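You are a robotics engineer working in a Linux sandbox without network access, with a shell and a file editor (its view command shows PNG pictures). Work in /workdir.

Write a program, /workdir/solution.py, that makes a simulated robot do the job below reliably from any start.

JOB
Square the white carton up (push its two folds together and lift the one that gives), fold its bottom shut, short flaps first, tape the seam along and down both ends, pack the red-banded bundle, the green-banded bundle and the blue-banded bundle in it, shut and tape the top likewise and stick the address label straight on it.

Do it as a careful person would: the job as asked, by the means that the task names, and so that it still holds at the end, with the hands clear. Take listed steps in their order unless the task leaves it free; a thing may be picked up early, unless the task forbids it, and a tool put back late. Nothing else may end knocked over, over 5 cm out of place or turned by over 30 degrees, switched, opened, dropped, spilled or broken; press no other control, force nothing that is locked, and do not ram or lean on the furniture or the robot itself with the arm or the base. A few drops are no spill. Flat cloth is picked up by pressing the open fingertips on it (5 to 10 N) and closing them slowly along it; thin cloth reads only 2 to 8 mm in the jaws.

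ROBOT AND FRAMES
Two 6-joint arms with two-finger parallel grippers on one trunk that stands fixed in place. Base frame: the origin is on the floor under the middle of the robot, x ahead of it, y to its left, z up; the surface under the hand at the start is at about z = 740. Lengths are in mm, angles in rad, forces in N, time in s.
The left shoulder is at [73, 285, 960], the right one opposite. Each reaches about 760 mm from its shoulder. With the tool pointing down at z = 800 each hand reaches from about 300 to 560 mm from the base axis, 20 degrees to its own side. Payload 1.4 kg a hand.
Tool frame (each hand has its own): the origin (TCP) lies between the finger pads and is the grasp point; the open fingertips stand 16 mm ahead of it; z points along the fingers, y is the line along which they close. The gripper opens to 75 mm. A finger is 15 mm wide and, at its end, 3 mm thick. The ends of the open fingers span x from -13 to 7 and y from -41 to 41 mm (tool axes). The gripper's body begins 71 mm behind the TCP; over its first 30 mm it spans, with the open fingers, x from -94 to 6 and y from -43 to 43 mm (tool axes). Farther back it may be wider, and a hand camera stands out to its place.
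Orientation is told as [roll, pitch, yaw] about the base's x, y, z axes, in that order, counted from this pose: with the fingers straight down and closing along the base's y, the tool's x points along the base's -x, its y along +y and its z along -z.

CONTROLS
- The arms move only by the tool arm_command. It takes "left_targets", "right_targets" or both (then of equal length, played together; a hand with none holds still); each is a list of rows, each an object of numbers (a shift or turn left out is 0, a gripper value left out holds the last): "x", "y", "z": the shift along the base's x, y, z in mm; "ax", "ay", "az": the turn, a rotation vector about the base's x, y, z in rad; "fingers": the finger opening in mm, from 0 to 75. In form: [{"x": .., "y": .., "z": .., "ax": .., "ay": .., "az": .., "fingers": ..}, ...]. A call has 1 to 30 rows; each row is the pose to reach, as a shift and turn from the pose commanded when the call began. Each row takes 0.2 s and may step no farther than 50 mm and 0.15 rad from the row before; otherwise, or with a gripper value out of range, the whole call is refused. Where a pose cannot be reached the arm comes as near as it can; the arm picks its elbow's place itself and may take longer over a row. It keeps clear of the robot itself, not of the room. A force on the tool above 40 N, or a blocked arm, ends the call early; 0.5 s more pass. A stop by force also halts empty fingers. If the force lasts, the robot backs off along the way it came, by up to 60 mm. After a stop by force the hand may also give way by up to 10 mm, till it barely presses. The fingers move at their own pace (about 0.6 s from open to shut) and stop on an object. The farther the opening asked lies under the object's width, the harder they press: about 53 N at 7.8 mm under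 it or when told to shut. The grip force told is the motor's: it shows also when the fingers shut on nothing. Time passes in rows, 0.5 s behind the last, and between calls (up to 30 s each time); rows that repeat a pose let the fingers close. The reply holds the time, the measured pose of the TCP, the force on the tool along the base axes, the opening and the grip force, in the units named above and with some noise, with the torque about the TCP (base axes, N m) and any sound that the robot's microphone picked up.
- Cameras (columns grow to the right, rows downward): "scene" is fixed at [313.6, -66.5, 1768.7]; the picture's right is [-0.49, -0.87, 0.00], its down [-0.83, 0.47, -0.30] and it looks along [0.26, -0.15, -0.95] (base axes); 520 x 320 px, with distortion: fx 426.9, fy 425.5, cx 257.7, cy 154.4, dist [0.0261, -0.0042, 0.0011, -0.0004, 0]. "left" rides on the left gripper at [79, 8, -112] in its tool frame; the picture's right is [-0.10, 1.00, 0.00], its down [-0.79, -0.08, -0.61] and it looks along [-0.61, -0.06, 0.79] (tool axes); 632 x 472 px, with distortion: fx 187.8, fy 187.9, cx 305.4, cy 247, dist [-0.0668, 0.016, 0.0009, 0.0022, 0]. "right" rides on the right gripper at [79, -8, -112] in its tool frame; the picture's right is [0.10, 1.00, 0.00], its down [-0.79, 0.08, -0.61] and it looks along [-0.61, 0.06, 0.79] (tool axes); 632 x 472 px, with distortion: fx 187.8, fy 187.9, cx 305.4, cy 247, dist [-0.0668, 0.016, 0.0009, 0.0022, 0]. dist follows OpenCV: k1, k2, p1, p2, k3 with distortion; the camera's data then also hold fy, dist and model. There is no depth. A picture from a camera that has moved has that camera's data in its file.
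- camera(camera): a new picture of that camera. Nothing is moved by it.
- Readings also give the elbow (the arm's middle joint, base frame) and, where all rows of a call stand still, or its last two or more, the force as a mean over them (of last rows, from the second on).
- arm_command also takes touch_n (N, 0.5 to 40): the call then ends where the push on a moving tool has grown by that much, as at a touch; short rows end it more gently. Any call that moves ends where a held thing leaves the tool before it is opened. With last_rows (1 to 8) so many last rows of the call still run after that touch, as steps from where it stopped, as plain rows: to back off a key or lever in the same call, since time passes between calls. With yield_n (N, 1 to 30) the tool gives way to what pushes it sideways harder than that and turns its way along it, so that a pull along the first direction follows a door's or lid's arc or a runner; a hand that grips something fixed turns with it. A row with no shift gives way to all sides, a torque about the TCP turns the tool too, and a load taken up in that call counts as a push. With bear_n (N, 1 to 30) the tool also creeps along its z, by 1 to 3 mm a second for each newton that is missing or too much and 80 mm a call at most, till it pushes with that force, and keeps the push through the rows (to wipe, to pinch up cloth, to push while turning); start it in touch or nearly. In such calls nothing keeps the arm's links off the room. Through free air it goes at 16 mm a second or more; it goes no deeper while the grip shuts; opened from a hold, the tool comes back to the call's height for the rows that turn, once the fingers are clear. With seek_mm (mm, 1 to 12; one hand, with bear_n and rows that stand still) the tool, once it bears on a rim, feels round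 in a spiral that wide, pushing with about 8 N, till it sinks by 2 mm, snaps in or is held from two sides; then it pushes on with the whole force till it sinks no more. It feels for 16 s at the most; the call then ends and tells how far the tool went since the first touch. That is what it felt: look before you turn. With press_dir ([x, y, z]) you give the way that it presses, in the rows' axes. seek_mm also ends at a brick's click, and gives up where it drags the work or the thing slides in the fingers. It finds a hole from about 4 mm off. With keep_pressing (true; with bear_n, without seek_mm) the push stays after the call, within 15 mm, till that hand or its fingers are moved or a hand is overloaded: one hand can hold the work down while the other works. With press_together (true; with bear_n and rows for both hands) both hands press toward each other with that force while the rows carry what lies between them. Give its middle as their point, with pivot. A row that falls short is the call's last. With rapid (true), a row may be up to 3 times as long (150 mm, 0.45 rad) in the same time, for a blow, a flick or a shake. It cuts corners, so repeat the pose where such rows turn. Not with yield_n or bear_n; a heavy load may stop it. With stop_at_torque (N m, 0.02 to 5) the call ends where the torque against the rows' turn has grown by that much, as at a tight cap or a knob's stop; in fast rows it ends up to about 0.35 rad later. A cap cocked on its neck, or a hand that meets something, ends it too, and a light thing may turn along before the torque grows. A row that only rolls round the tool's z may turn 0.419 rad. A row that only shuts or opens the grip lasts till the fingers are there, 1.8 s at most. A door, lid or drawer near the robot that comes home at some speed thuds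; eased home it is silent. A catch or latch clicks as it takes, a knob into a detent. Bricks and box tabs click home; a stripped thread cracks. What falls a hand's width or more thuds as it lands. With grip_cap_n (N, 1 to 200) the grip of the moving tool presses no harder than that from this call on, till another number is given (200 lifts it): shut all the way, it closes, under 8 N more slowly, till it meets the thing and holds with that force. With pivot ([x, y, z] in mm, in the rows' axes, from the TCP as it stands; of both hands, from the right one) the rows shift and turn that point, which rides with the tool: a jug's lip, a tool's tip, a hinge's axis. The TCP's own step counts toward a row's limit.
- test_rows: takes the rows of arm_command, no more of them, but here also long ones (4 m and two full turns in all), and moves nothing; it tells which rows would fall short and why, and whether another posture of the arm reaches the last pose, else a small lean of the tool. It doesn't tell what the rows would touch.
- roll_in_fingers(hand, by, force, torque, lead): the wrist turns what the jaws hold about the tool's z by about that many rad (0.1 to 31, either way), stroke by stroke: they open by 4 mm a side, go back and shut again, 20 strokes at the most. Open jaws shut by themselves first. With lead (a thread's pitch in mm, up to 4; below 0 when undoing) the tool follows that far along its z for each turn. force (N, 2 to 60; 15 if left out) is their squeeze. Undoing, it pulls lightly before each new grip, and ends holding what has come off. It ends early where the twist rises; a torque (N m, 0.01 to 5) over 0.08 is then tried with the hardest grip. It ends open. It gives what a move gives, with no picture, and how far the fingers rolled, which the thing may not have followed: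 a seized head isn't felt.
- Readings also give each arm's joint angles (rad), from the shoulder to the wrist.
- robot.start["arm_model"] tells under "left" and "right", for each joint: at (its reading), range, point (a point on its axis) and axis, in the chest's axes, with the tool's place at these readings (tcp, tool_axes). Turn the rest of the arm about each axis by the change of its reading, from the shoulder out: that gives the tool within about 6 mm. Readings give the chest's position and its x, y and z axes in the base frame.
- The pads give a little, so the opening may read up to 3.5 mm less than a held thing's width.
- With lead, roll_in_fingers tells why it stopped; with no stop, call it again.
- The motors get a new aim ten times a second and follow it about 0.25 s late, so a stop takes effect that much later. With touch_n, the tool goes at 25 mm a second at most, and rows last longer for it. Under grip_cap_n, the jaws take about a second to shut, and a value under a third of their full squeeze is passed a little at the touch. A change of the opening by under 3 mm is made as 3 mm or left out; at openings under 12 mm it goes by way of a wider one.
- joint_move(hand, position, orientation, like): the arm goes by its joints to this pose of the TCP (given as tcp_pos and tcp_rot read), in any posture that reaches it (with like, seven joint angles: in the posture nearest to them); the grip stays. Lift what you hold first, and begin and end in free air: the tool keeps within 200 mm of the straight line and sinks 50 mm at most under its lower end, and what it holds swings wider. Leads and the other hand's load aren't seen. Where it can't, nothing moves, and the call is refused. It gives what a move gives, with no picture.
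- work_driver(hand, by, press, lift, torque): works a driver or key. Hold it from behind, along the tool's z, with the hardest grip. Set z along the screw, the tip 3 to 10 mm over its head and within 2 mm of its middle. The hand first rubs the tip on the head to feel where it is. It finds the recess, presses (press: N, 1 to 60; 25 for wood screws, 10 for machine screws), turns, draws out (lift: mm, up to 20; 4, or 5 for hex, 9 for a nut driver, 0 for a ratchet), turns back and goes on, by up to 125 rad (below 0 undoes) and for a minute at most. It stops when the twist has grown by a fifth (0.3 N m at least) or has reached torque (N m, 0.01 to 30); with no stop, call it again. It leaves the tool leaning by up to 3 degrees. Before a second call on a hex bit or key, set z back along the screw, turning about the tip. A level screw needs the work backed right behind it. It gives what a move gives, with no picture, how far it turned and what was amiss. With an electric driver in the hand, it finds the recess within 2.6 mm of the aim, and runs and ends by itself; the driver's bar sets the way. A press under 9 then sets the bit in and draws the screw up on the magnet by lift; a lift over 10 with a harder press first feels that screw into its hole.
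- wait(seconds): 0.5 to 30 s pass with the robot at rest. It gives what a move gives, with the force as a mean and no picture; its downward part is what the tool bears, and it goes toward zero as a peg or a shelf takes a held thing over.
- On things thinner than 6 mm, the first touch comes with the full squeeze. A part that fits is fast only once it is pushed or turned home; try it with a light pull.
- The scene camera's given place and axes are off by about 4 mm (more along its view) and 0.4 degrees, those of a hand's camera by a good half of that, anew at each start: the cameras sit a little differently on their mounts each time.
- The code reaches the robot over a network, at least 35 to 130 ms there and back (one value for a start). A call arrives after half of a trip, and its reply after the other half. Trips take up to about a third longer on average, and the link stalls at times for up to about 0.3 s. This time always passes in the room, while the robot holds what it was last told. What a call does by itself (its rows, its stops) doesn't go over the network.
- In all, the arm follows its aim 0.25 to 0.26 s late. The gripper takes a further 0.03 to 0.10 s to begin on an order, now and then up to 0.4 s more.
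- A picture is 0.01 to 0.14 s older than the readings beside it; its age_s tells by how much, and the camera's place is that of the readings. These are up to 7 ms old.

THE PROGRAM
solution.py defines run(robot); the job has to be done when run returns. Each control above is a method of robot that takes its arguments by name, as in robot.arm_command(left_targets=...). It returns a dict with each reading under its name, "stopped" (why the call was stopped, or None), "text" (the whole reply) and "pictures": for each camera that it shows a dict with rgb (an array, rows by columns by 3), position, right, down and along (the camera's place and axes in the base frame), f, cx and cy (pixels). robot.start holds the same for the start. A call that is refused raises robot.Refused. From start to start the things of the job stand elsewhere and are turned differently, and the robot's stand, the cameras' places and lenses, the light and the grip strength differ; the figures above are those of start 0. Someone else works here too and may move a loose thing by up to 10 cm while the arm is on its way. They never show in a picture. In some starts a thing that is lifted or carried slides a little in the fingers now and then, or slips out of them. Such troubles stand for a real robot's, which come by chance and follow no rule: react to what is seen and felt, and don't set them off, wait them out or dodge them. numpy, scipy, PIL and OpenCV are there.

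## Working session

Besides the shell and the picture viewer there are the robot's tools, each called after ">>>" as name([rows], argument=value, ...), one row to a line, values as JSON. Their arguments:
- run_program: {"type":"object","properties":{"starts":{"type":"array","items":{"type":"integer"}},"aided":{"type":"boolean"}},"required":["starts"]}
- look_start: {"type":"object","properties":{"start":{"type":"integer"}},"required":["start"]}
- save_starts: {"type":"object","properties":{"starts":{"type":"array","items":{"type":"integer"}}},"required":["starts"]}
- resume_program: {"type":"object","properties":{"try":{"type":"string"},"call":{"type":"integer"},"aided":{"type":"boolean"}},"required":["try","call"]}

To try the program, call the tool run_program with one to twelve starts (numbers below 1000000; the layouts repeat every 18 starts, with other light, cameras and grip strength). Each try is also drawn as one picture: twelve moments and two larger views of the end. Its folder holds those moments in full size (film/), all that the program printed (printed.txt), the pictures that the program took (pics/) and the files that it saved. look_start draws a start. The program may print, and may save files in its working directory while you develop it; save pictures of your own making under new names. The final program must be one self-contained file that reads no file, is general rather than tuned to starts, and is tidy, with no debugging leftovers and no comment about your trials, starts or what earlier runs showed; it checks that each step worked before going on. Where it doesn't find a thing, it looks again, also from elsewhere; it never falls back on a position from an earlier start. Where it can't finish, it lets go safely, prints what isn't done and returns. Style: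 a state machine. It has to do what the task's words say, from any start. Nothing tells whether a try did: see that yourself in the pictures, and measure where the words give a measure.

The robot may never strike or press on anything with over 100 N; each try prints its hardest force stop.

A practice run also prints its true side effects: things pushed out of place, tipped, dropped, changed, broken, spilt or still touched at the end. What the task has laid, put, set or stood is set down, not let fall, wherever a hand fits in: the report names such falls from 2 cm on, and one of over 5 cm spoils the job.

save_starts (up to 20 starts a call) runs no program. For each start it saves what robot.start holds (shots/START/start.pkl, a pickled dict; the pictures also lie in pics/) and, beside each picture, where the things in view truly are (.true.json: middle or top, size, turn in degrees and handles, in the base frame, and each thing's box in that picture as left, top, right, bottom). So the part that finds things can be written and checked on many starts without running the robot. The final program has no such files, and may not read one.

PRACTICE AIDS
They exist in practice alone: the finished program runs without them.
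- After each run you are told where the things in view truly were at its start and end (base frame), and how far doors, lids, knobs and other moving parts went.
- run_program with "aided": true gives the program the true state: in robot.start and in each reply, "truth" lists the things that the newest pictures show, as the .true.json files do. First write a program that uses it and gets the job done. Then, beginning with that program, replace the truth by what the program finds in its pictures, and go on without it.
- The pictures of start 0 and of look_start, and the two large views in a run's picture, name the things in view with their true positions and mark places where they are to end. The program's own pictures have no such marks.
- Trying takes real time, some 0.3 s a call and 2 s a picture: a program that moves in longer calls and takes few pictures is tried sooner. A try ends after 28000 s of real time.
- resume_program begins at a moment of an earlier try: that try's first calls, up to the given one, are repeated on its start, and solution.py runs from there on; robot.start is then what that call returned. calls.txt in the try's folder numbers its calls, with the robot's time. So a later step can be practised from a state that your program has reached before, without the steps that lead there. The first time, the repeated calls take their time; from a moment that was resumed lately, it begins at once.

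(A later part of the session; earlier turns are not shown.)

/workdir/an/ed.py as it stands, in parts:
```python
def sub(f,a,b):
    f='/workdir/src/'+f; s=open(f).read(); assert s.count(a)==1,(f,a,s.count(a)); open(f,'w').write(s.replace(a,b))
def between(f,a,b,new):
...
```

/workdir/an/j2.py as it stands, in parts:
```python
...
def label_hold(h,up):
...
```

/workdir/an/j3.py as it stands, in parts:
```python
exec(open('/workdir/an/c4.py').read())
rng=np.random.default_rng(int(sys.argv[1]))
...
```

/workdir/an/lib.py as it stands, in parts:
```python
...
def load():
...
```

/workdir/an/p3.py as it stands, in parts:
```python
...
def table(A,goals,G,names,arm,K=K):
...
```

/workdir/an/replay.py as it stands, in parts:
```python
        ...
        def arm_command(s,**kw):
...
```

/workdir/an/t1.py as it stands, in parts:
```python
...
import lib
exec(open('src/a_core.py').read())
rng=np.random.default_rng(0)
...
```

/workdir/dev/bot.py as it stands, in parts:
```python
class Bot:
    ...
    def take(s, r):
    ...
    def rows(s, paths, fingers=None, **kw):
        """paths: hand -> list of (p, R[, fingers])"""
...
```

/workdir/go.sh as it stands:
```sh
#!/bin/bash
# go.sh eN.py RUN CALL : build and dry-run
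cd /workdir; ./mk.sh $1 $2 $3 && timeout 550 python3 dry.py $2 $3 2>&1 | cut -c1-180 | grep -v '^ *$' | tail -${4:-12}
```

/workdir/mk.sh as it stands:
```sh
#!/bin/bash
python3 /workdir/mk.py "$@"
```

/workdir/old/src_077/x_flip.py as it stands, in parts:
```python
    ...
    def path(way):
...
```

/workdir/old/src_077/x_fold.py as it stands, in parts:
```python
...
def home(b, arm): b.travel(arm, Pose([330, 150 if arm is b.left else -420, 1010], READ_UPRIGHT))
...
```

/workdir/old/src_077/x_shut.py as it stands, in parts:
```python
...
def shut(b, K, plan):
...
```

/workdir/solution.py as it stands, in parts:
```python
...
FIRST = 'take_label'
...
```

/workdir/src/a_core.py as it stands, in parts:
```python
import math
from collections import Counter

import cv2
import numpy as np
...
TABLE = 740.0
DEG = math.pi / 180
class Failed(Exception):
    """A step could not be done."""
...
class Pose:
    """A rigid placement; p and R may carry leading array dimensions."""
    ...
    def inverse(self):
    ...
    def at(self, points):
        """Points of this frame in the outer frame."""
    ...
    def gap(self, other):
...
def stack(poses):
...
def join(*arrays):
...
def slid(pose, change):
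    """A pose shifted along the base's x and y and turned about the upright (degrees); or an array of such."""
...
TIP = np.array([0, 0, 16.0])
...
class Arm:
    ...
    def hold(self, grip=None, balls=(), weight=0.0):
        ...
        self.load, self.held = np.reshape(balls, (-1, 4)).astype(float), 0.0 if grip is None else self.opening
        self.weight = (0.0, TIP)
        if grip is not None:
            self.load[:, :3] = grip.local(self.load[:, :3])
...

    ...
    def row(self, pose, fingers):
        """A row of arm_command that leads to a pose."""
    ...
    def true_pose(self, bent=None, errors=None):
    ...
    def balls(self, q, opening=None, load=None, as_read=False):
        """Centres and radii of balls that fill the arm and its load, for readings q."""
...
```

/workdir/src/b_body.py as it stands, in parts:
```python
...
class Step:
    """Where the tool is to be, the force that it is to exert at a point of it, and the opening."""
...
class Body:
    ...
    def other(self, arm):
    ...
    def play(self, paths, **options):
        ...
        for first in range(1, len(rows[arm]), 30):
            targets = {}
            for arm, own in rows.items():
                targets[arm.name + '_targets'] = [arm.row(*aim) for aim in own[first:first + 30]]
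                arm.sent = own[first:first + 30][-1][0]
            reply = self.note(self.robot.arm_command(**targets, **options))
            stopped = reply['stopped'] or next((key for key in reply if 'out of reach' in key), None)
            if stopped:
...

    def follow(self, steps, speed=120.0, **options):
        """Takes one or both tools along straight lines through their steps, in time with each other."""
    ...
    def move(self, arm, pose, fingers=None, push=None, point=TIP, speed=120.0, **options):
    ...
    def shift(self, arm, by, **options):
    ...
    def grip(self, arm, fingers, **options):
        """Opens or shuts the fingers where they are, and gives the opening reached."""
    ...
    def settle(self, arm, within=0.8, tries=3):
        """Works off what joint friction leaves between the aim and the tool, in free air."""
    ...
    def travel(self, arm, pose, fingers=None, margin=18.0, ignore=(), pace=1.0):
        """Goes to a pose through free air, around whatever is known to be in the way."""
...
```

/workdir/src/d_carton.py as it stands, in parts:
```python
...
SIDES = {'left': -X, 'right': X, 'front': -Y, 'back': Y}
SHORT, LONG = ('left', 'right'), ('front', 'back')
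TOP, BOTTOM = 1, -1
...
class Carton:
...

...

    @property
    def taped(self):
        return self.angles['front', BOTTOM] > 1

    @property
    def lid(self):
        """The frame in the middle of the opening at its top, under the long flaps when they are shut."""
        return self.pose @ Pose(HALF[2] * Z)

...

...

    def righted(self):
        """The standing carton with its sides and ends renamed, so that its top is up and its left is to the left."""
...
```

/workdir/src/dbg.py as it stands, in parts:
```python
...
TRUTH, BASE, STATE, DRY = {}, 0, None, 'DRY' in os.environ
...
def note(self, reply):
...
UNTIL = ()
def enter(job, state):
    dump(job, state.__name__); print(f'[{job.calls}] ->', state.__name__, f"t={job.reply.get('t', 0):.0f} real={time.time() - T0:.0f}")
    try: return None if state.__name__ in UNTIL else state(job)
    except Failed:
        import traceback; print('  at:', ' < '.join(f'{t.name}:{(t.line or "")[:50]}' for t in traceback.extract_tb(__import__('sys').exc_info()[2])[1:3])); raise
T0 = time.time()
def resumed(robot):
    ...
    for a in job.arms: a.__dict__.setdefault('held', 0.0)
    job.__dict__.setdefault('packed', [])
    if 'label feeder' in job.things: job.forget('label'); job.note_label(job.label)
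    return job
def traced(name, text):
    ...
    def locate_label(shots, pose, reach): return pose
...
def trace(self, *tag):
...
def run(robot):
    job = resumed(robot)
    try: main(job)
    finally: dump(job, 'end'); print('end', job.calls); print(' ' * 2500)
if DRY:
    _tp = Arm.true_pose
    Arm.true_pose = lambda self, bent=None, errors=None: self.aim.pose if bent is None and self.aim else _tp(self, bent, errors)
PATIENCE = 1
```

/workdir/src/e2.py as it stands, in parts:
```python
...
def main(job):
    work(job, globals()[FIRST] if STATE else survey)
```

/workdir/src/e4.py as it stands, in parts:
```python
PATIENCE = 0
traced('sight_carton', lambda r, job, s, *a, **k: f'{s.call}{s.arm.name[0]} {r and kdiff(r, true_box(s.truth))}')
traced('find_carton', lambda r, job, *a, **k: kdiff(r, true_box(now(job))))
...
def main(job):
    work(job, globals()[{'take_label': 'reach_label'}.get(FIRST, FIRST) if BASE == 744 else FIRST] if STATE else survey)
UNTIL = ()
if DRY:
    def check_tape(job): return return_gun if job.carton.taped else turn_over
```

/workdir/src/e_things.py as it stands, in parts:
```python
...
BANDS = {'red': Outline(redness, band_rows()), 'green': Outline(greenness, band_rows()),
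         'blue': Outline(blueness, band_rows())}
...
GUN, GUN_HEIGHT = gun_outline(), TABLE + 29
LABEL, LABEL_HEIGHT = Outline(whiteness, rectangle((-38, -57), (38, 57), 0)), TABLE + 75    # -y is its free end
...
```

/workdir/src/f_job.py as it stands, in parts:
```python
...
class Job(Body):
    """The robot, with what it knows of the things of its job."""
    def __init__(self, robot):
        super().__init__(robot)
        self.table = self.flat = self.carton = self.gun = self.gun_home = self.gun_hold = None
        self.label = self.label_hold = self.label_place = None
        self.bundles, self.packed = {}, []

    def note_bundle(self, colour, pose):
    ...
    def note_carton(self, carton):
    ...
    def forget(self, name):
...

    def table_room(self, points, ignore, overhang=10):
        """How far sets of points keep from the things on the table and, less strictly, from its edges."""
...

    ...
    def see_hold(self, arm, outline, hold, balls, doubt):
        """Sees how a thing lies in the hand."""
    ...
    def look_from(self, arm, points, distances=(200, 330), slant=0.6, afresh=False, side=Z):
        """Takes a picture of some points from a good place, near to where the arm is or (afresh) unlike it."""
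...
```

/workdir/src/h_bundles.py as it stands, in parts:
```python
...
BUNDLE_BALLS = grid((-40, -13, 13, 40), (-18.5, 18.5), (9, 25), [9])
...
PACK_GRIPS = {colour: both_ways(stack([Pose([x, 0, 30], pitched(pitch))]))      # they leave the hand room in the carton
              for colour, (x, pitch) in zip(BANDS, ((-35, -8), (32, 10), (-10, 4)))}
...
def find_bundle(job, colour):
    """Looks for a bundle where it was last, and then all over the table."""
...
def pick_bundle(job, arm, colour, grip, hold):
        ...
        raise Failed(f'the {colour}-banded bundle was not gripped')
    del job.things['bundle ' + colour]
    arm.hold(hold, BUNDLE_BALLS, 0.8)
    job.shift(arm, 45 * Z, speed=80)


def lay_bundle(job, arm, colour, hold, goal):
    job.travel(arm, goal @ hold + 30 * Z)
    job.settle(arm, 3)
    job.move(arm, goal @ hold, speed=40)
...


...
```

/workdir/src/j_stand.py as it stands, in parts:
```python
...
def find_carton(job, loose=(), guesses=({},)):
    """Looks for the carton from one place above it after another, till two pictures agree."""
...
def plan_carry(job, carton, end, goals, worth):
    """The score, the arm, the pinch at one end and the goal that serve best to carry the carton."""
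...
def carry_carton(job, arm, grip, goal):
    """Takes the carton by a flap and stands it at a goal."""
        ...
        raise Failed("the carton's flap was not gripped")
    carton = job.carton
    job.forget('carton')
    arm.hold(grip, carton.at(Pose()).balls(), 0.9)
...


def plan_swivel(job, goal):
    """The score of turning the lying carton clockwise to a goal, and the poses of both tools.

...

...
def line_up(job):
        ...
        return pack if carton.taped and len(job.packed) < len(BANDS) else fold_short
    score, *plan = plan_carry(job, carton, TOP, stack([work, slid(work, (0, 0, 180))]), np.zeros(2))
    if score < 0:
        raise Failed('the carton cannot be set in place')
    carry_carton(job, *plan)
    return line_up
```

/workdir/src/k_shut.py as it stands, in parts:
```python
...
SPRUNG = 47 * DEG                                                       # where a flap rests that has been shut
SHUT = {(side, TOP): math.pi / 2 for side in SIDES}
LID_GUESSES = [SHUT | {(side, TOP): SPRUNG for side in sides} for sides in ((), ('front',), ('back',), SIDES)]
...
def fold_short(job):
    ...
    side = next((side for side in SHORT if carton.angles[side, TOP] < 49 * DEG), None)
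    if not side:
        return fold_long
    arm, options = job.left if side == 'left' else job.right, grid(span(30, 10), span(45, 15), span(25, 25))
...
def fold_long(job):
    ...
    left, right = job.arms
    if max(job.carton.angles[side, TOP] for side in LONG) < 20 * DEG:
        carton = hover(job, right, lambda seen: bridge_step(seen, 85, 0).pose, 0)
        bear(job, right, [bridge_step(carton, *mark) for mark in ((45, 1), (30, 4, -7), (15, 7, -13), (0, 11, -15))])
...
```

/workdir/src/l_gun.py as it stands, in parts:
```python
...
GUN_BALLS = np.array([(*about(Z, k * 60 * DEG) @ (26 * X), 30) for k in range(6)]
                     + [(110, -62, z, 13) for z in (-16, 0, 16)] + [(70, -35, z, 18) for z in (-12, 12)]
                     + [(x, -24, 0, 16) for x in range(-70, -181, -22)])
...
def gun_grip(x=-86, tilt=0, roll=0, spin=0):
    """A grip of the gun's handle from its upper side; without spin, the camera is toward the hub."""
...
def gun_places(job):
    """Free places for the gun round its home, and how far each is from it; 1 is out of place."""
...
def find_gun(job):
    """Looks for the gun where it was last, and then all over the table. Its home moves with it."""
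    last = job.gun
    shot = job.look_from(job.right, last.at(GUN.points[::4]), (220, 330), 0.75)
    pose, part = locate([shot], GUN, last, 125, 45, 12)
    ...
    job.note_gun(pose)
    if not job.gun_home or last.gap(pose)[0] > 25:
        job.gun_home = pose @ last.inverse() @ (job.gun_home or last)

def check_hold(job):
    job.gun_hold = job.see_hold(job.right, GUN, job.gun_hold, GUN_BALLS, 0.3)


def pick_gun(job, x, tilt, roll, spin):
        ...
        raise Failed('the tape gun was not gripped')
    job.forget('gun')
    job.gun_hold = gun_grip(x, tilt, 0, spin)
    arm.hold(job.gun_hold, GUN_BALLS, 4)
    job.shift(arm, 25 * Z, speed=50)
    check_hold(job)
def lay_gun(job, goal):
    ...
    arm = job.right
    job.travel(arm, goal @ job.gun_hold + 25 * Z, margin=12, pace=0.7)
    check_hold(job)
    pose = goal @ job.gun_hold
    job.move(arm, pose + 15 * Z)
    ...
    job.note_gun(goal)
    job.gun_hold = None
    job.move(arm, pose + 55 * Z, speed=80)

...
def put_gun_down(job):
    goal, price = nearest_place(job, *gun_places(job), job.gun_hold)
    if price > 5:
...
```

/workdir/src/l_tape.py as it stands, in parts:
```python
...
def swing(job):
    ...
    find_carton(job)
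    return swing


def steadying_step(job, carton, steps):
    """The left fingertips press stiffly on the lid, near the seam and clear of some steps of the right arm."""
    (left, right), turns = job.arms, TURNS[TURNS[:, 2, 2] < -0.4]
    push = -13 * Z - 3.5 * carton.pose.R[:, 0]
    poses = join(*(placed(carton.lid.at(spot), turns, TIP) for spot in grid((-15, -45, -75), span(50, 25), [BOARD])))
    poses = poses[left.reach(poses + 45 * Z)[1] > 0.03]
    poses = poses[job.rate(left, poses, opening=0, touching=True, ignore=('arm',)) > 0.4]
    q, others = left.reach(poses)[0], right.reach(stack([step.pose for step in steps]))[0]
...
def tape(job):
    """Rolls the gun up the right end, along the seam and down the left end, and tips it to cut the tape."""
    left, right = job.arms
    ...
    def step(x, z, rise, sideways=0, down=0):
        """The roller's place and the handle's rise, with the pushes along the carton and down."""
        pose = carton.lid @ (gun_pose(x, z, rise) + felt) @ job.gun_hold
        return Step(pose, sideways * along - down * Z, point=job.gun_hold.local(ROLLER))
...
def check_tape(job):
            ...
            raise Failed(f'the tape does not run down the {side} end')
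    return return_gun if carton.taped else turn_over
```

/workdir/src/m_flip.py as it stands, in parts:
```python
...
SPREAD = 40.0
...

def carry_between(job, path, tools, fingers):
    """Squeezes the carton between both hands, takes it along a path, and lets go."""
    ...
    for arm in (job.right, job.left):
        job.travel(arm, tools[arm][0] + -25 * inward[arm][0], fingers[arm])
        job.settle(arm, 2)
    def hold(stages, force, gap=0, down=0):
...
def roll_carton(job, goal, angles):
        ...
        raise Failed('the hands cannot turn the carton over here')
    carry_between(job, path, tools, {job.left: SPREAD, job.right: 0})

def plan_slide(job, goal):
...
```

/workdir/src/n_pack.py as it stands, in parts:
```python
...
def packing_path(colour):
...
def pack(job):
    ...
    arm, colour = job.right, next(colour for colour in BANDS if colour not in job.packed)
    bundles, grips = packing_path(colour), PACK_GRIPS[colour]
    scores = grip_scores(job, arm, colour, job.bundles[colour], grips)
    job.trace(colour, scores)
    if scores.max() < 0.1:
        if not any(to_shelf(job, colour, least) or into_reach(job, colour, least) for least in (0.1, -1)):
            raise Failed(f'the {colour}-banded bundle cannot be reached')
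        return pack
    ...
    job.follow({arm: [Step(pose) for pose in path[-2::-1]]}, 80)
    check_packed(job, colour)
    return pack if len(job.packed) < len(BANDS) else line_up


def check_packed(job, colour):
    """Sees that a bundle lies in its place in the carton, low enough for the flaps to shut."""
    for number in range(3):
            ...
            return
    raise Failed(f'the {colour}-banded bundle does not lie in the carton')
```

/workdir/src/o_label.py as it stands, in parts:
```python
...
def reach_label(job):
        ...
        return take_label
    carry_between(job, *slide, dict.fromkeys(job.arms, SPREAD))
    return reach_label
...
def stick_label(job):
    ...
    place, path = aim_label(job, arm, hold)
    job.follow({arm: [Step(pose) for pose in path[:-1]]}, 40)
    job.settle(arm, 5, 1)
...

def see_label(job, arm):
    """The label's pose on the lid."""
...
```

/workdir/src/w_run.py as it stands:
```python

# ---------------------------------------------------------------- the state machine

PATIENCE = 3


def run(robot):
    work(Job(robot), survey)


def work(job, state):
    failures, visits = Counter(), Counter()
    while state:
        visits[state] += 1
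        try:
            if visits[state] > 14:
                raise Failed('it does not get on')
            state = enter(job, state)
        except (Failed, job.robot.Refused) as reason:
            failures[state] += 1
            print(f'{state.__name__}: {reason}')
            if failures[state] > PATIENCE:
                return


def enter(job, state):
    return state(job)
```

```bash
cd /workdir && cat > /tmp/e.py <<'EOF'
import sys; sys.path.insert(0,'/workdir/an')
from ed import *
sub('a_core.py','from collections import Counter\n','from collections import Counter\nfrom contextlib import suppress\n')
sub('a_core.py',"""        self.weight = (0.0, TIP)
        if grip""","""        self.grasp, self.weight = grip, (0.0, TIP)
        if grip""")
sub('b_body.py',"""            targets = {}
            for arm, own in rows.items():
                targets[arm.name + '_targets'] = [arm.row(*aim) for aim in own[first:first + 30]]
                arm.sent = own[first:first + 30][-1][0]
            reply = self.note(self.robot.arm_command(**targets, **options))
""","""            targets = {arm.name + '_targets': [arm.row(*aim) for aim in own[first:first + 30]] for arm, own in rows.items()}
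            reply = self.note(self.robot.arm_command(**targets, **options))
            for arm, own in rows.items():
                arm.sent = own[first:first + 30][-1][0]
""")
sub('f_job.py',"""        self.label = self.label_hold = self.label_place = None
        self.bundles, self.packed = {}, []
""","""        self.label = self.label_hold = self.label_place = self.taken = None
        self.bundles, self.packed, self.seams = {}, [], 0
""")
sub('f_job.py','''    def table_room(self''','''    def take(self, arm, name, grip, balls, weight):
        """Notes that a thing is no longer where it lay, but in a hand."""
        self.forget(name)
        self.taken = name
        arm.hold(grip, balls, weight)

    def table_room(self''')
sub('h_bundles.py',"""    del job.things['bundle ' + colour]
    arm.hold(hold, BUNDLE_BALLS, 0.8)
""","""    job.take(arm, 'bundle ' + colour, hold, BUNDLE_BALLS, 0.8)
""")
sub('h_bundles.py',"def lay_bundle(job, arm, colour, hold, goal):\n","def lay_bundle(job, arm, colour, hold, goal):\n    \"\"\"Lays a bundle down, and sees where it has come to lie.\"\"\"\n")
between('j_stand.py',"    carton = job.carton\n    job.forget('carton')","def plan_swivel",'''    job.take(arm, 'carton', grip, job.carton.at(Pose()).balls(), 0.9)
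    job.shift(arm, 30 * Z, speed=60)
    job.trace('lifted')
    set_carton_down(job, arm, goal)


def set_carton_down(job, arm, goal):
    pose = goal @ arm.grasp
    job.travel(arm, pose + 30 * Z, pace=0.7)
    job.settle(arm, 3, 1)
    job.trace('carried')
    job.move(arm, pose, speed=40)
    job.move(arm, pose, push=-1.5 * Z, speed=40)
    job.trace('down')
    job.grip(arm, 30)
    job.note_carton(job.carton.at(goal).righted())
    job.move(arm, pose @ Pose(-40 * Z), speed=60)
    job.trace('let go')


''')
sub('j_stand.py',"""    score, *plan = plan_carry(job, carton, TOP, stack([work, slid(work, (0, 0, 180))]), np.zeros(2))
    if score < 0:
        raise Failed('the carton cannot be set in place')
    carry_carton(job, *plan)
    return line_up
""","""    if carton.closing:
        score, *plan = plan_slide(job, work)
    else:
        score, *plan = plan_carry(job, carton, TOP, stack([work, slid(work, (0, 0, 180))]), np.zeros(2))
    if score < 0:
        raise Failed('the carton cannot be set in place')
    (carry_between if carton.closing else carry_carton)(job, *plan)
    return line_up
""")
sub('d_carton.py','''    @property
    def lid(self):''','''    @property
    def closing(self):
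        """Whether a long flap at the top has been folded over the short ones."""
        return max(self.angles[side, TOP] for side in LONG) > 20 * DEG

    @property
    def lid(self):''')
sub('k_shut.py',"    if not side:\n","    if not side or carton.closing:\n")
sub('k_shut.py',"    if max(job.carton.angles[side, TOP] for side in LONG) < 20 * DEG:\n","    if not job.carton.closing:\n")
sub('k_shut.py',"""    return swing
""",'''    return swing


def review_flaps(job):
    """Sees how the flaps stand after they had to be let go."""
    eased = {(side, TOP): min(job.carton.angles[side, TOP], 55 * DEG) for side in SIDES}
    guesses = [eased, eased | {('front', TOP): SPRUNG}, LID_GUESSES[-1], SHUT]
    find_carton(job, {} if job.carton.closing else dict.fromkeys(SHORT, (-6, 80)), guesses)
    return line_up
''')
sub('m_flip.py',"def carry_between(job, path, tools, fingers):","def carry_between(job, path, tools, fingers=(SPREAD, SPREAD)):")
sub('m_flip.py',"fingers[arm])","fingers[job.arms.index(arm)])")
sub('m_flip.py',"{job.left: SPREAD, job.right: 0}","(SPREAD, 0)")
sub('o_label.py',"carry_between(job, *slide, dict.fromkeys(job.arms, SPREAD))","carry_between(job, *slide)")
sub('l_gun.py',"""    job.forget('gun')
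    job.gun_hold = gun_grip(x, tilt, 0, spin)
    arm.hold(job.gun_hold, GUN_BALLS, 4)
""","""    job.take(arm, 'gun', gun_grip(x, tilt, 0, spin), GUN_BALLS, 4)
""")
sub('l_gun.py',"""def check_hold(job):
    job.gun_hold = job.see_hold(job.right, GUN, job.gun_hold, GUN_BALLS, 0.3)
""","""def check_hold(job):
    job.see_hold(job.right, GUN, job.right.grasp, GUN_BALLS, 0.3)
""")
sub('l_gun.py',"    job.gun_hold = None\n","")
sub('l_gun.py','''all over the table. Its home moves with it."""
    last = job.gun
''','''all over the table. If it was moved there, so is its home."""
    last, lay_there = job.gun, 'gun body' in job.things
''')
sub('l_gun.py',"if not job.gun_home or last.gap(pose)[0] > 25:","if not job.gun_home or lay_there and last.gap(pose)[0] > 25:")
for f in ('l_gun.py','l_tape.py'):
    p='/workdir/src/'+f; s=open(p).read()
    s=s.replace('job.travel(arm, goal @ job.gun_hold','job.travel(arm, goal @ arm.grasp').replace('pose = goal @ job.gun_hold','pose = goal @ arm.grasp')
    s=s.replace('gun_places(job), job.gun_hold','gun_places(job), job.right.grasp').replace('job.gun_hold','right.grasp'); open(p,'w').write(s)
sub('f_job.py',"self.gun_home = self.gun_hold = None","self.gun_home = None")
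sub('l_tape.py',"and down the left end, and tips it to cut the tape.","and down the left end, and draws it off over its blade.")
sub('l_tape.py',"    return return_gun if carton.taped else turn_over","    job.seams = 1 + carton.taped\n    return return_gun if carton.taped else turn_over")
sub('n_pack.py',"""    bundles, grips = packing_path(colour), PACK_GRIPS[colour]
""","""    bundles, grips = packing_path(colour), PACK_GRIPS[colour]
    if 'bundle ' + colour not in job.things:
        if is_packed(job, colour):
            return line_up
        find_bundle(job, colour)
""")
sub('n_pack.py',"""    check_packed(job, colour)
    return pack""","""    if not is_packed(job, colour):
        raise Failed(f'the {colour}-banded bundle does not lie in the carton')
    return pack""")
sub('n_pack.py','''def check_packed(job, colour):
    """Sees that a bundle lies in its place in the carton, low enough for the flaps to shut."""''','''def is_packed(job, colour):
    """Sees and notes whether a bundle lies in its place in the carton, low enough for the flaps to shut."""''')
sub('n_pack.py',"""            return
    raise Failed(f'the {colour}-banded bundle does not lie in the carton')
""","""            break
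    return colour in job.packed
""")
between('o_label.py',"    job.follow({arm: [Step(pose) for pose in path[:-1]]}, 40)","def see_label",'''    with suppress(Failed):
        job.follow({arm: [Step(pose) for pose in path[:-1]]}, 40)
        job.settle(arm, 5, 1)
        score, (press,) = pressing_poses(job, helper, place.at([[0, 26, 0]]))
        job.trace('laid', score, press.R[:, 2])
        if score > 0:
            job.travel(helper, press + 35 * Z, 0, margin=8)
            job.follow({helper: [Step(press), Step(press, -8 * Z)]}, 50)
    job.grip(arm, 12)
    job.label_hold, job.label_place = None, job.carton.lid.inverse() @ place
    job.move(arm, path[-1], speed=30)
    job.trace('released')
    job.follow({helper: [Step(helper.aim.pose), Step(helper.aim.pose + 50 * Z)]}, 80)
    return press_label


def review_label(job):
    """Finds out whether the label is on the carton already, still on its feeder, or in the hand."""
    if job.label_place:
        return press_label
    shot = job.look_from(job.other(job.label_hold[0]), job.label.at(LABEL.points[::3]), (200, 380), 0.55)
    if not locate_label([shot], job.label, 30):
        return stick_label
    job.label_hold = None
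    return reach_label


''')
open('/workdir/src/w_run.py','w').write('''

# ---------------------------------------------------------------- the state machine

PATIENCE, MOST_VISITS = 3, 25
AFTER_FAILURE = {square_up: place_flat, fold_short: review_flaps, fold_long: review_flaps, swing: review_flaps,
                 tape: check_tape, put_gun_down: check_tape, check_tape: review_flaps, pack: line_up,
                 take_label: reach_label, stick_label: review_label}      # any other state is simply tried again


def ease_off(job, arm):
    job.move(arm, arm.true_pose())


def put_back(job, arm):
    """Lays what a hand holds where it came from."""
    if arm.held and job.taken == 'gun':
        put_gun_down(job)
    elif arm.held and job.taken == 'carton':
        set_carton_down(job, arm, job.carton.pose)
    elif arm.held:
        colour = job.taken.split()[-1]
        lay_bundle(job, arm, colour, arm.grasp, job.bundles[colour])


def set_down(job, arm):
    """Lowers what a hand still holds till it rests on what is below, and opens the fingers."""
    if arm.held:
        centres, radii = arm.balls(arm.q)
        job.shift(arm, (TABLE - (centres[:, 2] - radii).min()) * Z, touch_n=8)
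        job.grip(arm, 75)
        job.shift(arm, 50 * Z)


def let_go(job, arms):
    """Ends all pushing, lays down what is held, and draws the arms back; the higher one first."""
    arms = sorted(arms, key=lambda arm: -arm.read.p[2])
    for act in (ease_off, put_back, put_back, set_down, Job.rest, Job.rest):
        for arm in arms:
            with suppress(Exception):
                act(job, arm)


def report(job):
    steps = {'squaring the carton up': job.carton, 'shutting and taping its bottom': job.seams > 0,
             **{f'packing the {colour}-banded bundle': colour in job.packed for colour in BANDS},
             'shutting and taping its top': job.seams > 1, 'sticking the label on': job.label_place}
    undone = [name for name, done in steps.items() if not done]
    print('Not done: ' + ', '.join(undone) if undone else 'The carton is packed, taped and labelled.')


def enter(job, state):
    return state(job)


def work(job, state):
    """Each state does one step, checks it, and gives the next; a failure leads back to where it can be made good."""
    failures, visits = Counter(), Counter()
    while state and visits[state] < MOST_VISITS:
        visits[state] += 1
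        try:
            failures[state], state = 0, enter(job, state)
        except Exception as reason:
            print(f'{state.__name__}: {reason}')
            failures[state] += 1
            if failures[state] > PATIENCE and state is not return_gun:
                break
            if not job.label_hold:
                let_go(job, [job.right] if state is take_gun else job.arms)
            state = reach_label if failures[state] > PATIENCE else AFTER_FAILURE.get(state, state)
    let_go(job, job.arms)
    report(job)


def run(robot):
    work(Job(robot), survey)
''')
sub('dbg.py',"""    try: return None if state.__name__ in UNTIL else state(job)
    except Failed:
        import traceback; print('  at:', ' < '.join(f'{t.name}:{(t.line or "")[:50]}' for t in traceback.extract_tb(__import__('sys').exc_info()[2])[1:3])); raise""",
"""    if state.__name__ in UNTIL: raise Halt()
    try: return state(job)
    except Exception as e:
        import traceback; print('  FAIL', job.calls, type(e).__name__, e, 'at:', ' < '.join(f'{t.name}:{t.lineno}' for t in traceback.extract_tb(__import__('sys').exc_info()[2])[1:5]))
        FAILS.append(state)
        if len(FAILS) > MOST_FAILS: raise Halt()
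        raise
class Halt(BaseException): pass
FAILS, MOST_FAILS = [], 0""")
sub('dbg.py',"    try: main(job)\n","    try: main(job)\n    except Halt: pass\n")
sub('dbg.py',"    job.__dict__.setdefault('packed', [])\n","    job.__dict__.setdefault('packed', [])\n    if getattr(job, 'gun_hold', None): job.right.grasp, job.taken = job.gun_hold, 'gun'\n")
sub('dbg.py',"PATIENCE = 1\n","")
sub('e4.py',"PATIENCE = 0\n","MOST_FAILS = 4\n")
sub('e4.py',"globals()[{'take_label': 'reach_label'}.get(FIRST, FIRST) if BASE == 744 else FIRST]","globals()[FIRST]")
EOF
python3 /tmp/e.py; grep -n "gun_hold" src/[a-w]_*.py; cat src/x_label.py | head -20; cat an/ed.py
```

```text
def label_grip(heading, pitch, up, depth=12):
    h = heading * DEG; d = about(Z, h) @ Y * math.cos(pitch * DEG) - Z * math.sin(pitch * DEG)
    return placed([30 * math.sin(h), -57 + depth - 4 * abs(math.sin(h)), 0], axes(d, y=up * Z), [-3, 0, 14])
def ltruth(job, tag=''):
    T = now(job); print(f'[{job.calls}]', tag, *[f"{n[:7]} {np.array(t['centre'])} {t['yaw']:.0f}/{t.get('tilt')}" for n, t in T.items() if 'label' in n],
        *[a.name[0] + ' ' + ','.join(f'{v:.0f}' for v in lag(a)) + ' F' + ','.join(f'{v:.0f}' for v in a.force) + f' o{a.opening:.1f}' for a in job.arms])
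def watch(job, tag=''):
    for a in job.arms: job.shot(a)
    ltruth(job, tag)
def sub(f,a,b):
    f='/workdir/src/'+f; s=open(f).read(); assert s.count(a)==1,(f,a,s.count(a)); open(f,'w').write(s.replace(a,b))
def between(f,a,b,new):
    f='/workdir/src/'+f; s=open(f).read(); i=s.index(a); j=s.index(b,i) if b else len(s); open(f,'w').write(s[:i]+new+s[j:])
```

```bash
cd /workdir && mkdir -p old && mv src/x_label.py src/e6.py src/e7.py src/e8.py src/e9.py old/ && cat dry.py | head -60; for c in 300 520 700; do timeout 280 ./go.sh e4.py 111 $c 3; done 2>&1 | tail -12
```

```text
"""dry.py RUN CALL | shots/N : runs solution.py on an ideal kinematic robot, to catch slips in the code"""
import inspect,sys,glob,pickle,os,runpy,numpy as np
from scipy.spatial.transform import Rotation as Rot
def log(d):
    out=[]; f=open(d+'/log.pkl','rb')
    while True:
        try: out.append(pickle.load(f))
        except EOFError: return out
U=np.diag([-1.,1,-1])
class Mock:
    class Refused(Exception): pass
    def __init__(s,start):
        s.start=start; s.r=dict(start); s.r['stopped']=None; s.r['text']=''; s.pics=pickle.load(open('/workdir/shots/1/start.pkl','rb'))
        s.P={h:(np.array(start[h+'_tcp_pos'],float),Rot.from_euler('xyz',start[h+'_tcp_rot']).as_matrix()@U) for h in('left','right')}
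    def arm_command(s,left_targets=None,right_targets=None,**kw):
        for h,T in(('left',left_targets),('right',right_targets)):
            if not T: continue
            assert len(T)<=30; p0,R0=s.P[h]; pl,Rl=p0,R0
            for t in T:
                p=p0+[t.get(k,0) for k in 'xyz']; R=Rot.from_rotvec([t.get(k,0) for k in('ax','ay','az')]).as_matrix()@R0
                assert np.linalg.norm(p-pl)<=50 and Rot.from_matrix(R@Rl.T).magnitude()<=.15,('step',np.linalg.norm(p-pl),Rot.from_matrix(R@Rl.T).magnitude()); pl,Rl=p,R
                if 'fingers' in t:
                    names=' '.join(f.function for f in inspect.stack(0)); w=0
                    if ' grip ' in names: w=54.5 if 'bundle' in names else 21.7 if 'gun' in names else 0.3 if 'label' in names else 2.5
                    s.r[h+'_opening']=max(t['fingers'],w)
            s.P[h]=(p,R); s.r[h+'_tcp_pos']=list(p); s.r[h+'_tcp_rot']=list(Rot.from_matrix(R@U).as_euler('xyz'))
        return dict(s.r)
    def wait(s,seconds): return dict(s.r)
    def test_rows(s,**k): return dict(text='')
    def camera(s,camera):
        pic=dict(s.pics['pictures'][camera])
        if camera!='scene':
            p0=np.array(s.pics[camera+'_tcp_pos']); R0=Rot.from_euler('xyz',s.pics[camera+'_tcp_rot']).as_matrix()@U; p,R=s.P[camera]
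            pic['position']=p+R@R0.T@(pic['position']-p0)
            for k in('right','down','along'): pic[k]=R@R0.T@pic[k]
        return {**s.r,'pictures':{camera:pic}}
if __name__=='__main__':
    a=sys.argv[1]
    if a.startswith('shots'):
        import json
        st=pickle.load(open(a+'/start.pkl','rb')); st['truth']=[t for f in glob.glob(a+'/pics/*.true.json') for t in json.load(open(f))['things']]
    else:
        d=sorted(glob.glob(f'/workdir/runs/{a}'+('' if '_' in a else '*')))[-1]; L=log(d); import re; m=re.findall(r'^BASE = (\d+)',open(d+'/solution.py').read(),re.M); n=int(sys.argv[2])-(int(m[-1]) if m else 0); st={}; T={}
        for l in L[:n+1]:
            st.update(l); T={k:v for k,v in T.items() if 'white carton' not in k or not l.get('truth')}; T.update({t['name']:t for t in l.get('truth') or []})
        st={k:v for k,v in st.items() if 'out of reach' not in k and k not in ('sound',)}; st['truth']=list(T.values())
    os.environ['DRY']='1'; os.makedirs('/tmp/dry',exist_ok=True); os.chdir('/tmp/dry'); os.system('rm -f /tmp/dry/*')
    runpy.run_path('/workdir/solution.py')['run'](Mock(st))
                          ~~~~^^^^
TypeError: 'NoneType' object is not subscriptable
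Traceback (most recent call last):
  File "/workdir/mk.py", line 14, in <module>
    print('state of call',best[:2]); s+=f'FIRST = {best[1]!r}\n'; s+=f'STATE = {base64.b64encode(zlib.compress(best[2]))!r}\n'
                          ~~~~^^^^
TypeError: 'NoneType' object is not subscriptable
Traceback (most recent call last):
  File "/workdir/mk.py", line 14, in <module>
    print('state of call',best[:2]); s+=f'FIRST = {best[1]!r}\n'; s+=f'STATE = {base64.b64encode(zlib.compress(best[2]))!r}\n'
                          ~~~~^^^^
TypeError: 'NoneType' object is not subscriptable
```

```bash
cd /workdir && cat > an/states.py <<'EOF'
import sys,glob,pickle
for a in sys.argv[1:]:
  for d in sorted(glob.glob(f'/workdir/runs/{a}'+('' if '_' in a else '*'))):
    f=open(d+'/state.pkl','rb'); out=[]
    while True:
        try: k,tag,v=pickle.load(f); out.append(f'{tag}:{k}')
        except EOFError: break
    print(d.split('/')[-1],' '.join(out))
EOF
python3 an/states.py 081_start6 090 097 100 103 105 2>&1 | cut -c1-250
```

```text
081_start6 survey:0 shelve:69 shelve:83 shelve:99 shelve:114 place_flat:114 place_flat:121 square_up:123 stand_up:153 end:163
090_start6 fold_long:278 fold_long:300 end:359
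097_start6 tape:358 put_gun_down:393 check_tape:402 end:408
100_start6 turn_over:411 line_up:428 line_up:451 pack:456 end:465
103_start6 tape:688 end:718
105_start6 tape:688 put_gun_down:724 check_tape:732 return_gun:742 take_label:744 end:744
```

```bash
cd /workdir && (timeout 500 ./go.sh e4.py 090 300 200 | grep -E "FAIL|->|Error|one|packed" | tr '\n' ';' | sed 's/real=//g; s/t=[0-9]* //g' | cut -c1-1500)
```

```text
[347] -> swing 1;[356] -> swing 3;[356] -> take_gun 3;[365] -> tape 4;[393] -> put_gun_down 6;[402] -> check_tape 8;[402] -> turn_over 8;[418] -> line_up 16;[435] -> line_up 22;[440] -> pack 25;[459] -> pack 25;[477] -> pack 26;[494] -> line_up 28;[499] -> fold_short 30;[521] -> fold_short 32;[542] -> line_up 33;[546] -> fold_short 35;[546] -> fold_long 35;[593] -> swing 36;[593] -> take_gun 36;[603] -> tape 36;[631] -> put_gun_down 38;[639] -> check_tape 40;[639] -> return_gun 40;[641] -> reach_label 41;[657] -> reach_label 49;[665] -> take_label 50;[672] -> stick_label 51;[681] -> press_label 52;Not done: shutting and taping its bottom, shutting and taping its top;
```

```bash
cd /workdir && sed -i 's/    def check_tape(job): return return_gun/    def check_tape(job): job.seams += 1; return return_gun/' src/e4.py && ./mk.sh e4.py
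```

```text
(no output)
```

>>> run_program(starts=[0,1,2,3,4,7,8,9,10,11,13,16], aided=true)

```text
start 0: the program ran to its end; ended at 1106 s after 452 calls; force stops 1, the hardest at 40 N; side effects: bundle red is still touched; bundle green is still touched; bundle blue is still touched; picture: runs/112_start0/film.png
truly, at the start (base frame, mm): red-banded bundle middle [694.0, -12.0, 757.0], turned -123.0 degrees; white carton inside top [479.0, -303.0, 818.0], turned -173.0 degrees; green-banded bundle middle [444.0, -148.0, 757.0], turned -157.0 degrees; blue-banded bundle middle [647.0, -138.0, 757.0], turned 94.0 degrees; address label middle [766.0, -201.0, 815.0], turned -109.0 degrees; white carton back wall middle [336.0, -367.0, 751.0], turned to 178.0 degrees (shut 90.0, open 0.0); white carton back top flap middle [348.0, -455.0, 751.0], turned to 0.0 degrees (shut 90.0, open 0.0); white carton back bottom flap middle [325.0, -278.0, 751.0], turned to 0.0 degrees (shut 90.0, open 0.0); white carton right bottom flap middle [291.0, -287.0, 744.0], turned to -0.0 degrees (shut 90.0, open 0.0); white carton front top flap middle [496.0, -436.0, 742.0], turned to 0.0 degrees (shut 90.0, open 0.0); white carton left wall middle [520.0, -343.0, 748.0], turned to 2.0 degrees (shut 90.0, open 0.0); white carton left top flap middle [531.0, -427.0, 748.0], turned to 0.0 degrees (shut 90.0, open 0.0); white carton front bottom flap middle [474.0, -259.0, 742.0], turned to 0.0 degrees (shut 90.0, open 0.0); white carton left bottom flap middle [509.0, -259.0, 748.0], turned to 0.0 degrees (shut 90.0, open 0.0); red tape gun middle [223.0, -677.0, 769.0], turned -36.0 degrees; carton leaflet middle [677.0, -596.0, 873.0], turned -139.0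 degrees
truly, at the end (base frame, mm): white carton middle [285.0, 294.0, 132.0], turned -4.0 degrees; white carton inside top [282.0, 257.0, 51.0], turned -4.0 degrees; green-banded bundle middle [112.0, -103.0, 873.0], turned 165.0 degrees; address label middle [766.0, -201.0, 815.0], turned -109.0 degrees
truly, parts that move: white carton back wall turns from 90 (shut) to 0 (open) degrees: 178 at the start, 45 to 178 on the way, 92.5 at the end; white carton back top flap turns from 90 (shut) to 0 (open) degrees: 0 at the start, 0 to 2.6 on the way, 0.2 at the end; white carton back bottom flap turns from 90 (shut) to 0 (open) degrees: 0 at the start, -5.7 to 90.3 on the way, 52.8 at the end; white carton right bottom flap turns from 90 (shut) to 0 (open) degrees: -0 at the start, -0 to 109 on the way, 88.7 at the end; white carton front top flap turns from 90 (shut) to 0 (open) degrees: 0 at the start, -0.5 to 2.1 on the way, 1.3 at the end; white carton left wall turns from 90 (shut) to 0 (open) degrees: 2 at the start, 2 to 135 on the way, 87.5 at the end; white carton left top flap turns from 90 (shut) to 0 (open) degrees: 0 at the start, 0 to 0 on the way, 0 at the end; white carton front bottom flap turns from 90 (shut) to 0 (open) degrees: 0 at the start, -1.3 to 89.9 on the way, 52.5 at the end

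start 1: the program ran to its end; ended at 1664 s after 707 calls; force stops 0; side effects: none; picture: runs/112_start1/film.png
truly, at the start (base frame, mm): red-banded bundle middle [689.0, 39.0, 757.0], turned 144.0 degrees; white carton inside top [359.0, -190.0, 818.0], turned -107.0 degrees; green-banded bundle middle [497.0, -15.0, 757.0], turned 33.0 degrees; blue-banded bundle middle [592.0, -75.0, 757.0], turned -135.0 degrees; address label middle [763.0, -82.0, 815.0], turned -155.0 degrees; white carton left bottom flap middle [331.0, -145.0, 748.0], turned to 0.0 degrees (shut 90.0, open 0.0); white carton front bottom flap middle [317.0, -177.0, 742.0], turned to 0.0 degrees (shut 90.0, open 0.0); white carton left wall middle [412.0, -169.0, 748.0], turned to 2.0 degrees (shut 90.0, open 0.0); white carton back bottom flap middle [274.0, -321.0, 751.0], turned to 0.0 degrees (shut 90.0, open 0.0); white carton back wall middle [359.0, -346.0, 751.0], turned to 178.0 degrees (shut 90.0, open 0.0); white carton left top flap middle [494.0, -193.0, 748.0], turned to 0.0 degrees (shut 90.0, open 0.0); white carton front top flap middle [487.0, -228.0, 742.0], turned to 0.0 degrees (shut 90.0, open 0.0); white carton back top flap middle [444.0, -372.0, 751.0], turned to 0.0 degrees (shut 90.0, open 0.0); red tape gun middle [199.0, -571.0, 769.0], turned -15.0 degrees; carton leaflet middle [647.0, -493.0, 873.0], turned -129.0 degrees
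truly, at the end (base frame, mm): white carton middle [356.0, -190.0, 792.0], turned 74.0 degrees; address label middle [406.0, -203.0, 845.0], turned 165.0 degrees; white carton left top flap middle [409.0, -279.0, 839.0], turned to 89.7 degrees (shut 90.0, open 0.0); white carton left wall middle [399.0, -316.0, 792.0], turned to 87.7 degrees (shut 90.0, open 0.0); white carton front top flap middle [393.0, -201.0, 843.0], turned to 89.8 degrees (shut 90.0, open 0.0); red tape gun middle [201.0, -571.0, 769.0], turned -13.0 degrees; white carton back top flap middle [468.0, -216.0, 843.0], turned to 89.8 degrees (shut 90.0, open 0.0)
truly, parts that move: white carton left bottom flap turns from 90 (shut) to 0 (open) degrees: 0 at the start, -5.5 to 102.8 on the way, 89.7 at the end; white carton front bottom flap turns from 90 (shut) to 0 (open) degrees: 0 at the start, -2.3 to 90.3 on the way, 90 at the end; white carton left wall turns from 90 (shut) to 0 (open) degrees: 2 at the start, 2 to 135 on the way, 87.7 at the end; white carton back bottom flap turns from 90 (shut) to 0 (open) degrees: 0 at the start, -5.6 to 90.3 on the way, 90 at the end; white carton back wall turns from 90 (shut) to 0 (open) degrees: 178 at the start, 45 to 178 on the way, 92.3 at the end; white carton left top flap turns from 90 (shut) to 0 (open) degrees: 0 at the start, 0 to 101.1 on the way, 89.7 at the end; white carton front top flap turns from 90 (shut) to 0 (open) degrees: 0 at the start, -0.2 to 90.3 on the way, 89.8 at the end; white carton back top flap turns from 90 (shut) to 0 (open) degrees: 0 at the start, -2.4 to 90.3 on the way, 89.8 at the end

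start 2: the program ran to its end; ended at 946 s after 390 calls; force stops 2, the hardest at 40 N; side effects: bundle red is still touched; bundle green is still touched; bundle blue is still touched; picture: runs/112_start2/film.png
truly, at the start (base frame, mm): red-banded bundle middle [573.0, 25.0, 757.0], turned 38.0 degrees; white carton inside top [370.0, -274.0, 818.0], turned -159.0 degrees; green-banded bundle middle [546.0, -172.0, 757.0], turned -129.0 degrees; blue-banded bundle middle [599.0, -282.0, 757.0], turned 128.0 degrees; address label middle [667.0, -33.0, 815.0], turned -127.0 degrees; white carton back bottom flap middle [214.0, -285.0, 751.0], turned to 0.0 degrees (shut 90.0, open 0.0); white carton back wall middle [245.0, -368.0, 751.0], turned to 178.0 degrees (shut 90.0, open 0.0); white carton front bottom flap middle [354.0, -232.0, 742.0], turned to 0.0 degrees (shut 90.0, open 0.0); white carton left bottom flap middle [388.0, -224.0, 748.0], turned to 0.0 degrees (shut 90.0, open 0.0); white carton left wall middle [418.0, -303.0, 748.0], turned to 2.0 degrees (shut 90.0, open 0.0); white carton right bottom flap middle [182.0, -301.0, 744.0], turned to -0.0 degrees (shut 90.0, open 0.0); white carton back top flap middle [277.0, -451.0, 751.0], turned to 0.0 degrees (shut 90.0, open 0.0); white carton front top flap middle [417.0, -399.0, 742.0], turned to 0.0 degrees (shut 90.0, open 0.0); white carton left top flap middle [448.0, -383.0, 748.0], turned to 0.0 degrees (shut 90.0, open 0.0); white carton right top flap middle [242.0, -460.0, 744.0], turned to -0.0 degrees (shut 90.0, open 0.0); red tape gun middle [200.0, -585.0, 769.0], turned -48.0 degrees
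truly, at the end (base frame, mm): red-banded bundle middle [113.0, -15.0, 873.0], turned 166.0 degrees; white carton inside top [400.0, -142.0, 818.0], turned -121.0 degrees; green-banded bundle middle [114.0, -108.0, 873.0], turned -14.0 degrees; blue-banded bundle middle [107.0, 85.0, 873.0], turned 166.0 degrees; address label middle [667.0, -33.0, 815.0], turned -127.0 degrees; white carton right wall middle [344.0, -324.0, 744.0], turned to 2.0 degrees (shut 90.0, open 0.0); red tape gun middle [200.0, -585.0, 769.0], turned -48.0 degrees; white carton right top flap middle [418.0, -367.0, 744.0], turned to -0.0 degrees (shut 90.0, open 0.0); white carton back wall middle [362.0, -294.0, 751.0], turned to 178.0 degrees (shut 90.0, open 0.0); white carton back top flap middle [439.0, -339.0, 751.0], turned to 0.0 degrees (shut 90.0, open 0.0); white carton back bottom flap middle [286.0, -249.0, 751.0], turned to 0.0 degrees (shut 90.0, open 0.0)
truly, parts that move: white carton back bottom flap turns from 90 (shut) to 0 (open) degrees: 0 at the start, 0 to 0 on the way, 0 at the end; white carton back wall turns from 90 (shut) to 0 (open) degrees: 178 at the start, 178 to 178 on the way, 178 at the end; white carton front bottom flap turns from 90 (shut) to 0 (open) degrees: 0 at the start, 0 to 0.1 on the way, 0 at the end; white carton left bottom flap turns from 90 (shut) to 0 (open) degrees: 0 at the start, 0 to 0 on the way, 0 at the end; white carton left wall turns from 90 (shut) to 0 (open) degrees: 2 at the start, 2 to 2 on the way, 2 at the end; white carton right bottom flap turns from 90 (shut) to 0 (open) degrees: -0 at the start, -0 to -0 on the way, -0 at the end; white carton back top flap turns from 90 (shut) to 0 (open) degrees: 0 at the start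, 0 to 0 on the way, 0 at the end; white carton front top flap turns from 90 (shut) to 0 (open) degrees: 0 at the start, 0 to 0 on the way, 0 at the end

start 3: the program ran to its end; ended at 681 s after 448 calls; force stops 0; side effects: bundle red is still touched; bundle green is still touched; picture: runs/112_start3/film.png
truly, at the start (base frame, mm): white carton middle [305.0, -297.0, 742.0], turned -97.0 degrees; red-banded bundle middle [530.0, 49.0, 757.0], turned 23.0 degrees; white carton inside top [260.0, -292.0, 818.0], turned -97.0 degrees; green-banded bundle middle [372.0, -62.0, 757.0], turned -128.0 degrees; blue-banded bundle middle [519.0, -120.0, 757.0], turned -28.0 degrees; address label middle [632.0, -172.0, 815.0], turned -129.0 degrees; white carton left wall middle [309.0, -262.0, 748.0], turned to 2.0 degrees (shut 90.0, open 0.0); white carton left bottom flap middle [225.0, -252.0, 748.0], turned to 0.0 degrees (shut 90.0, open 0.0); white carton left top flap middle [393.0, -272.0, 748.0], turned to 0.0 degrees (shut 90.0, open 0.0); white carton front bottom flap middle [216.0, -286.0, 742.0], turned to 0.0 degrees (shut 90.0, open 0.0); white carton front top flap middle [393.0, -308.0, 742.0], turned to 0.0 degrees (shut 90.0, open 0.0); white carton back wall middle [287.0, -446.0, 751.0], turned to 178.0 degrees (shut 90.0, open 0.0); white carton back bottom flap middle [198.0, -435.0, 751.0], turned to 0.0 degrees (shut 90.0, open 0.0); white carton back top flap middle [375.0, -457.0, 751.0], turned to 0.0 degrees (shut 90.0, open 0.0); label feeder middle [652.0, -188.0, 777.0], turned -129.0 degrees; carton leaflet middle [597.0, -544.0, 873.0], turned -139.0 degrees
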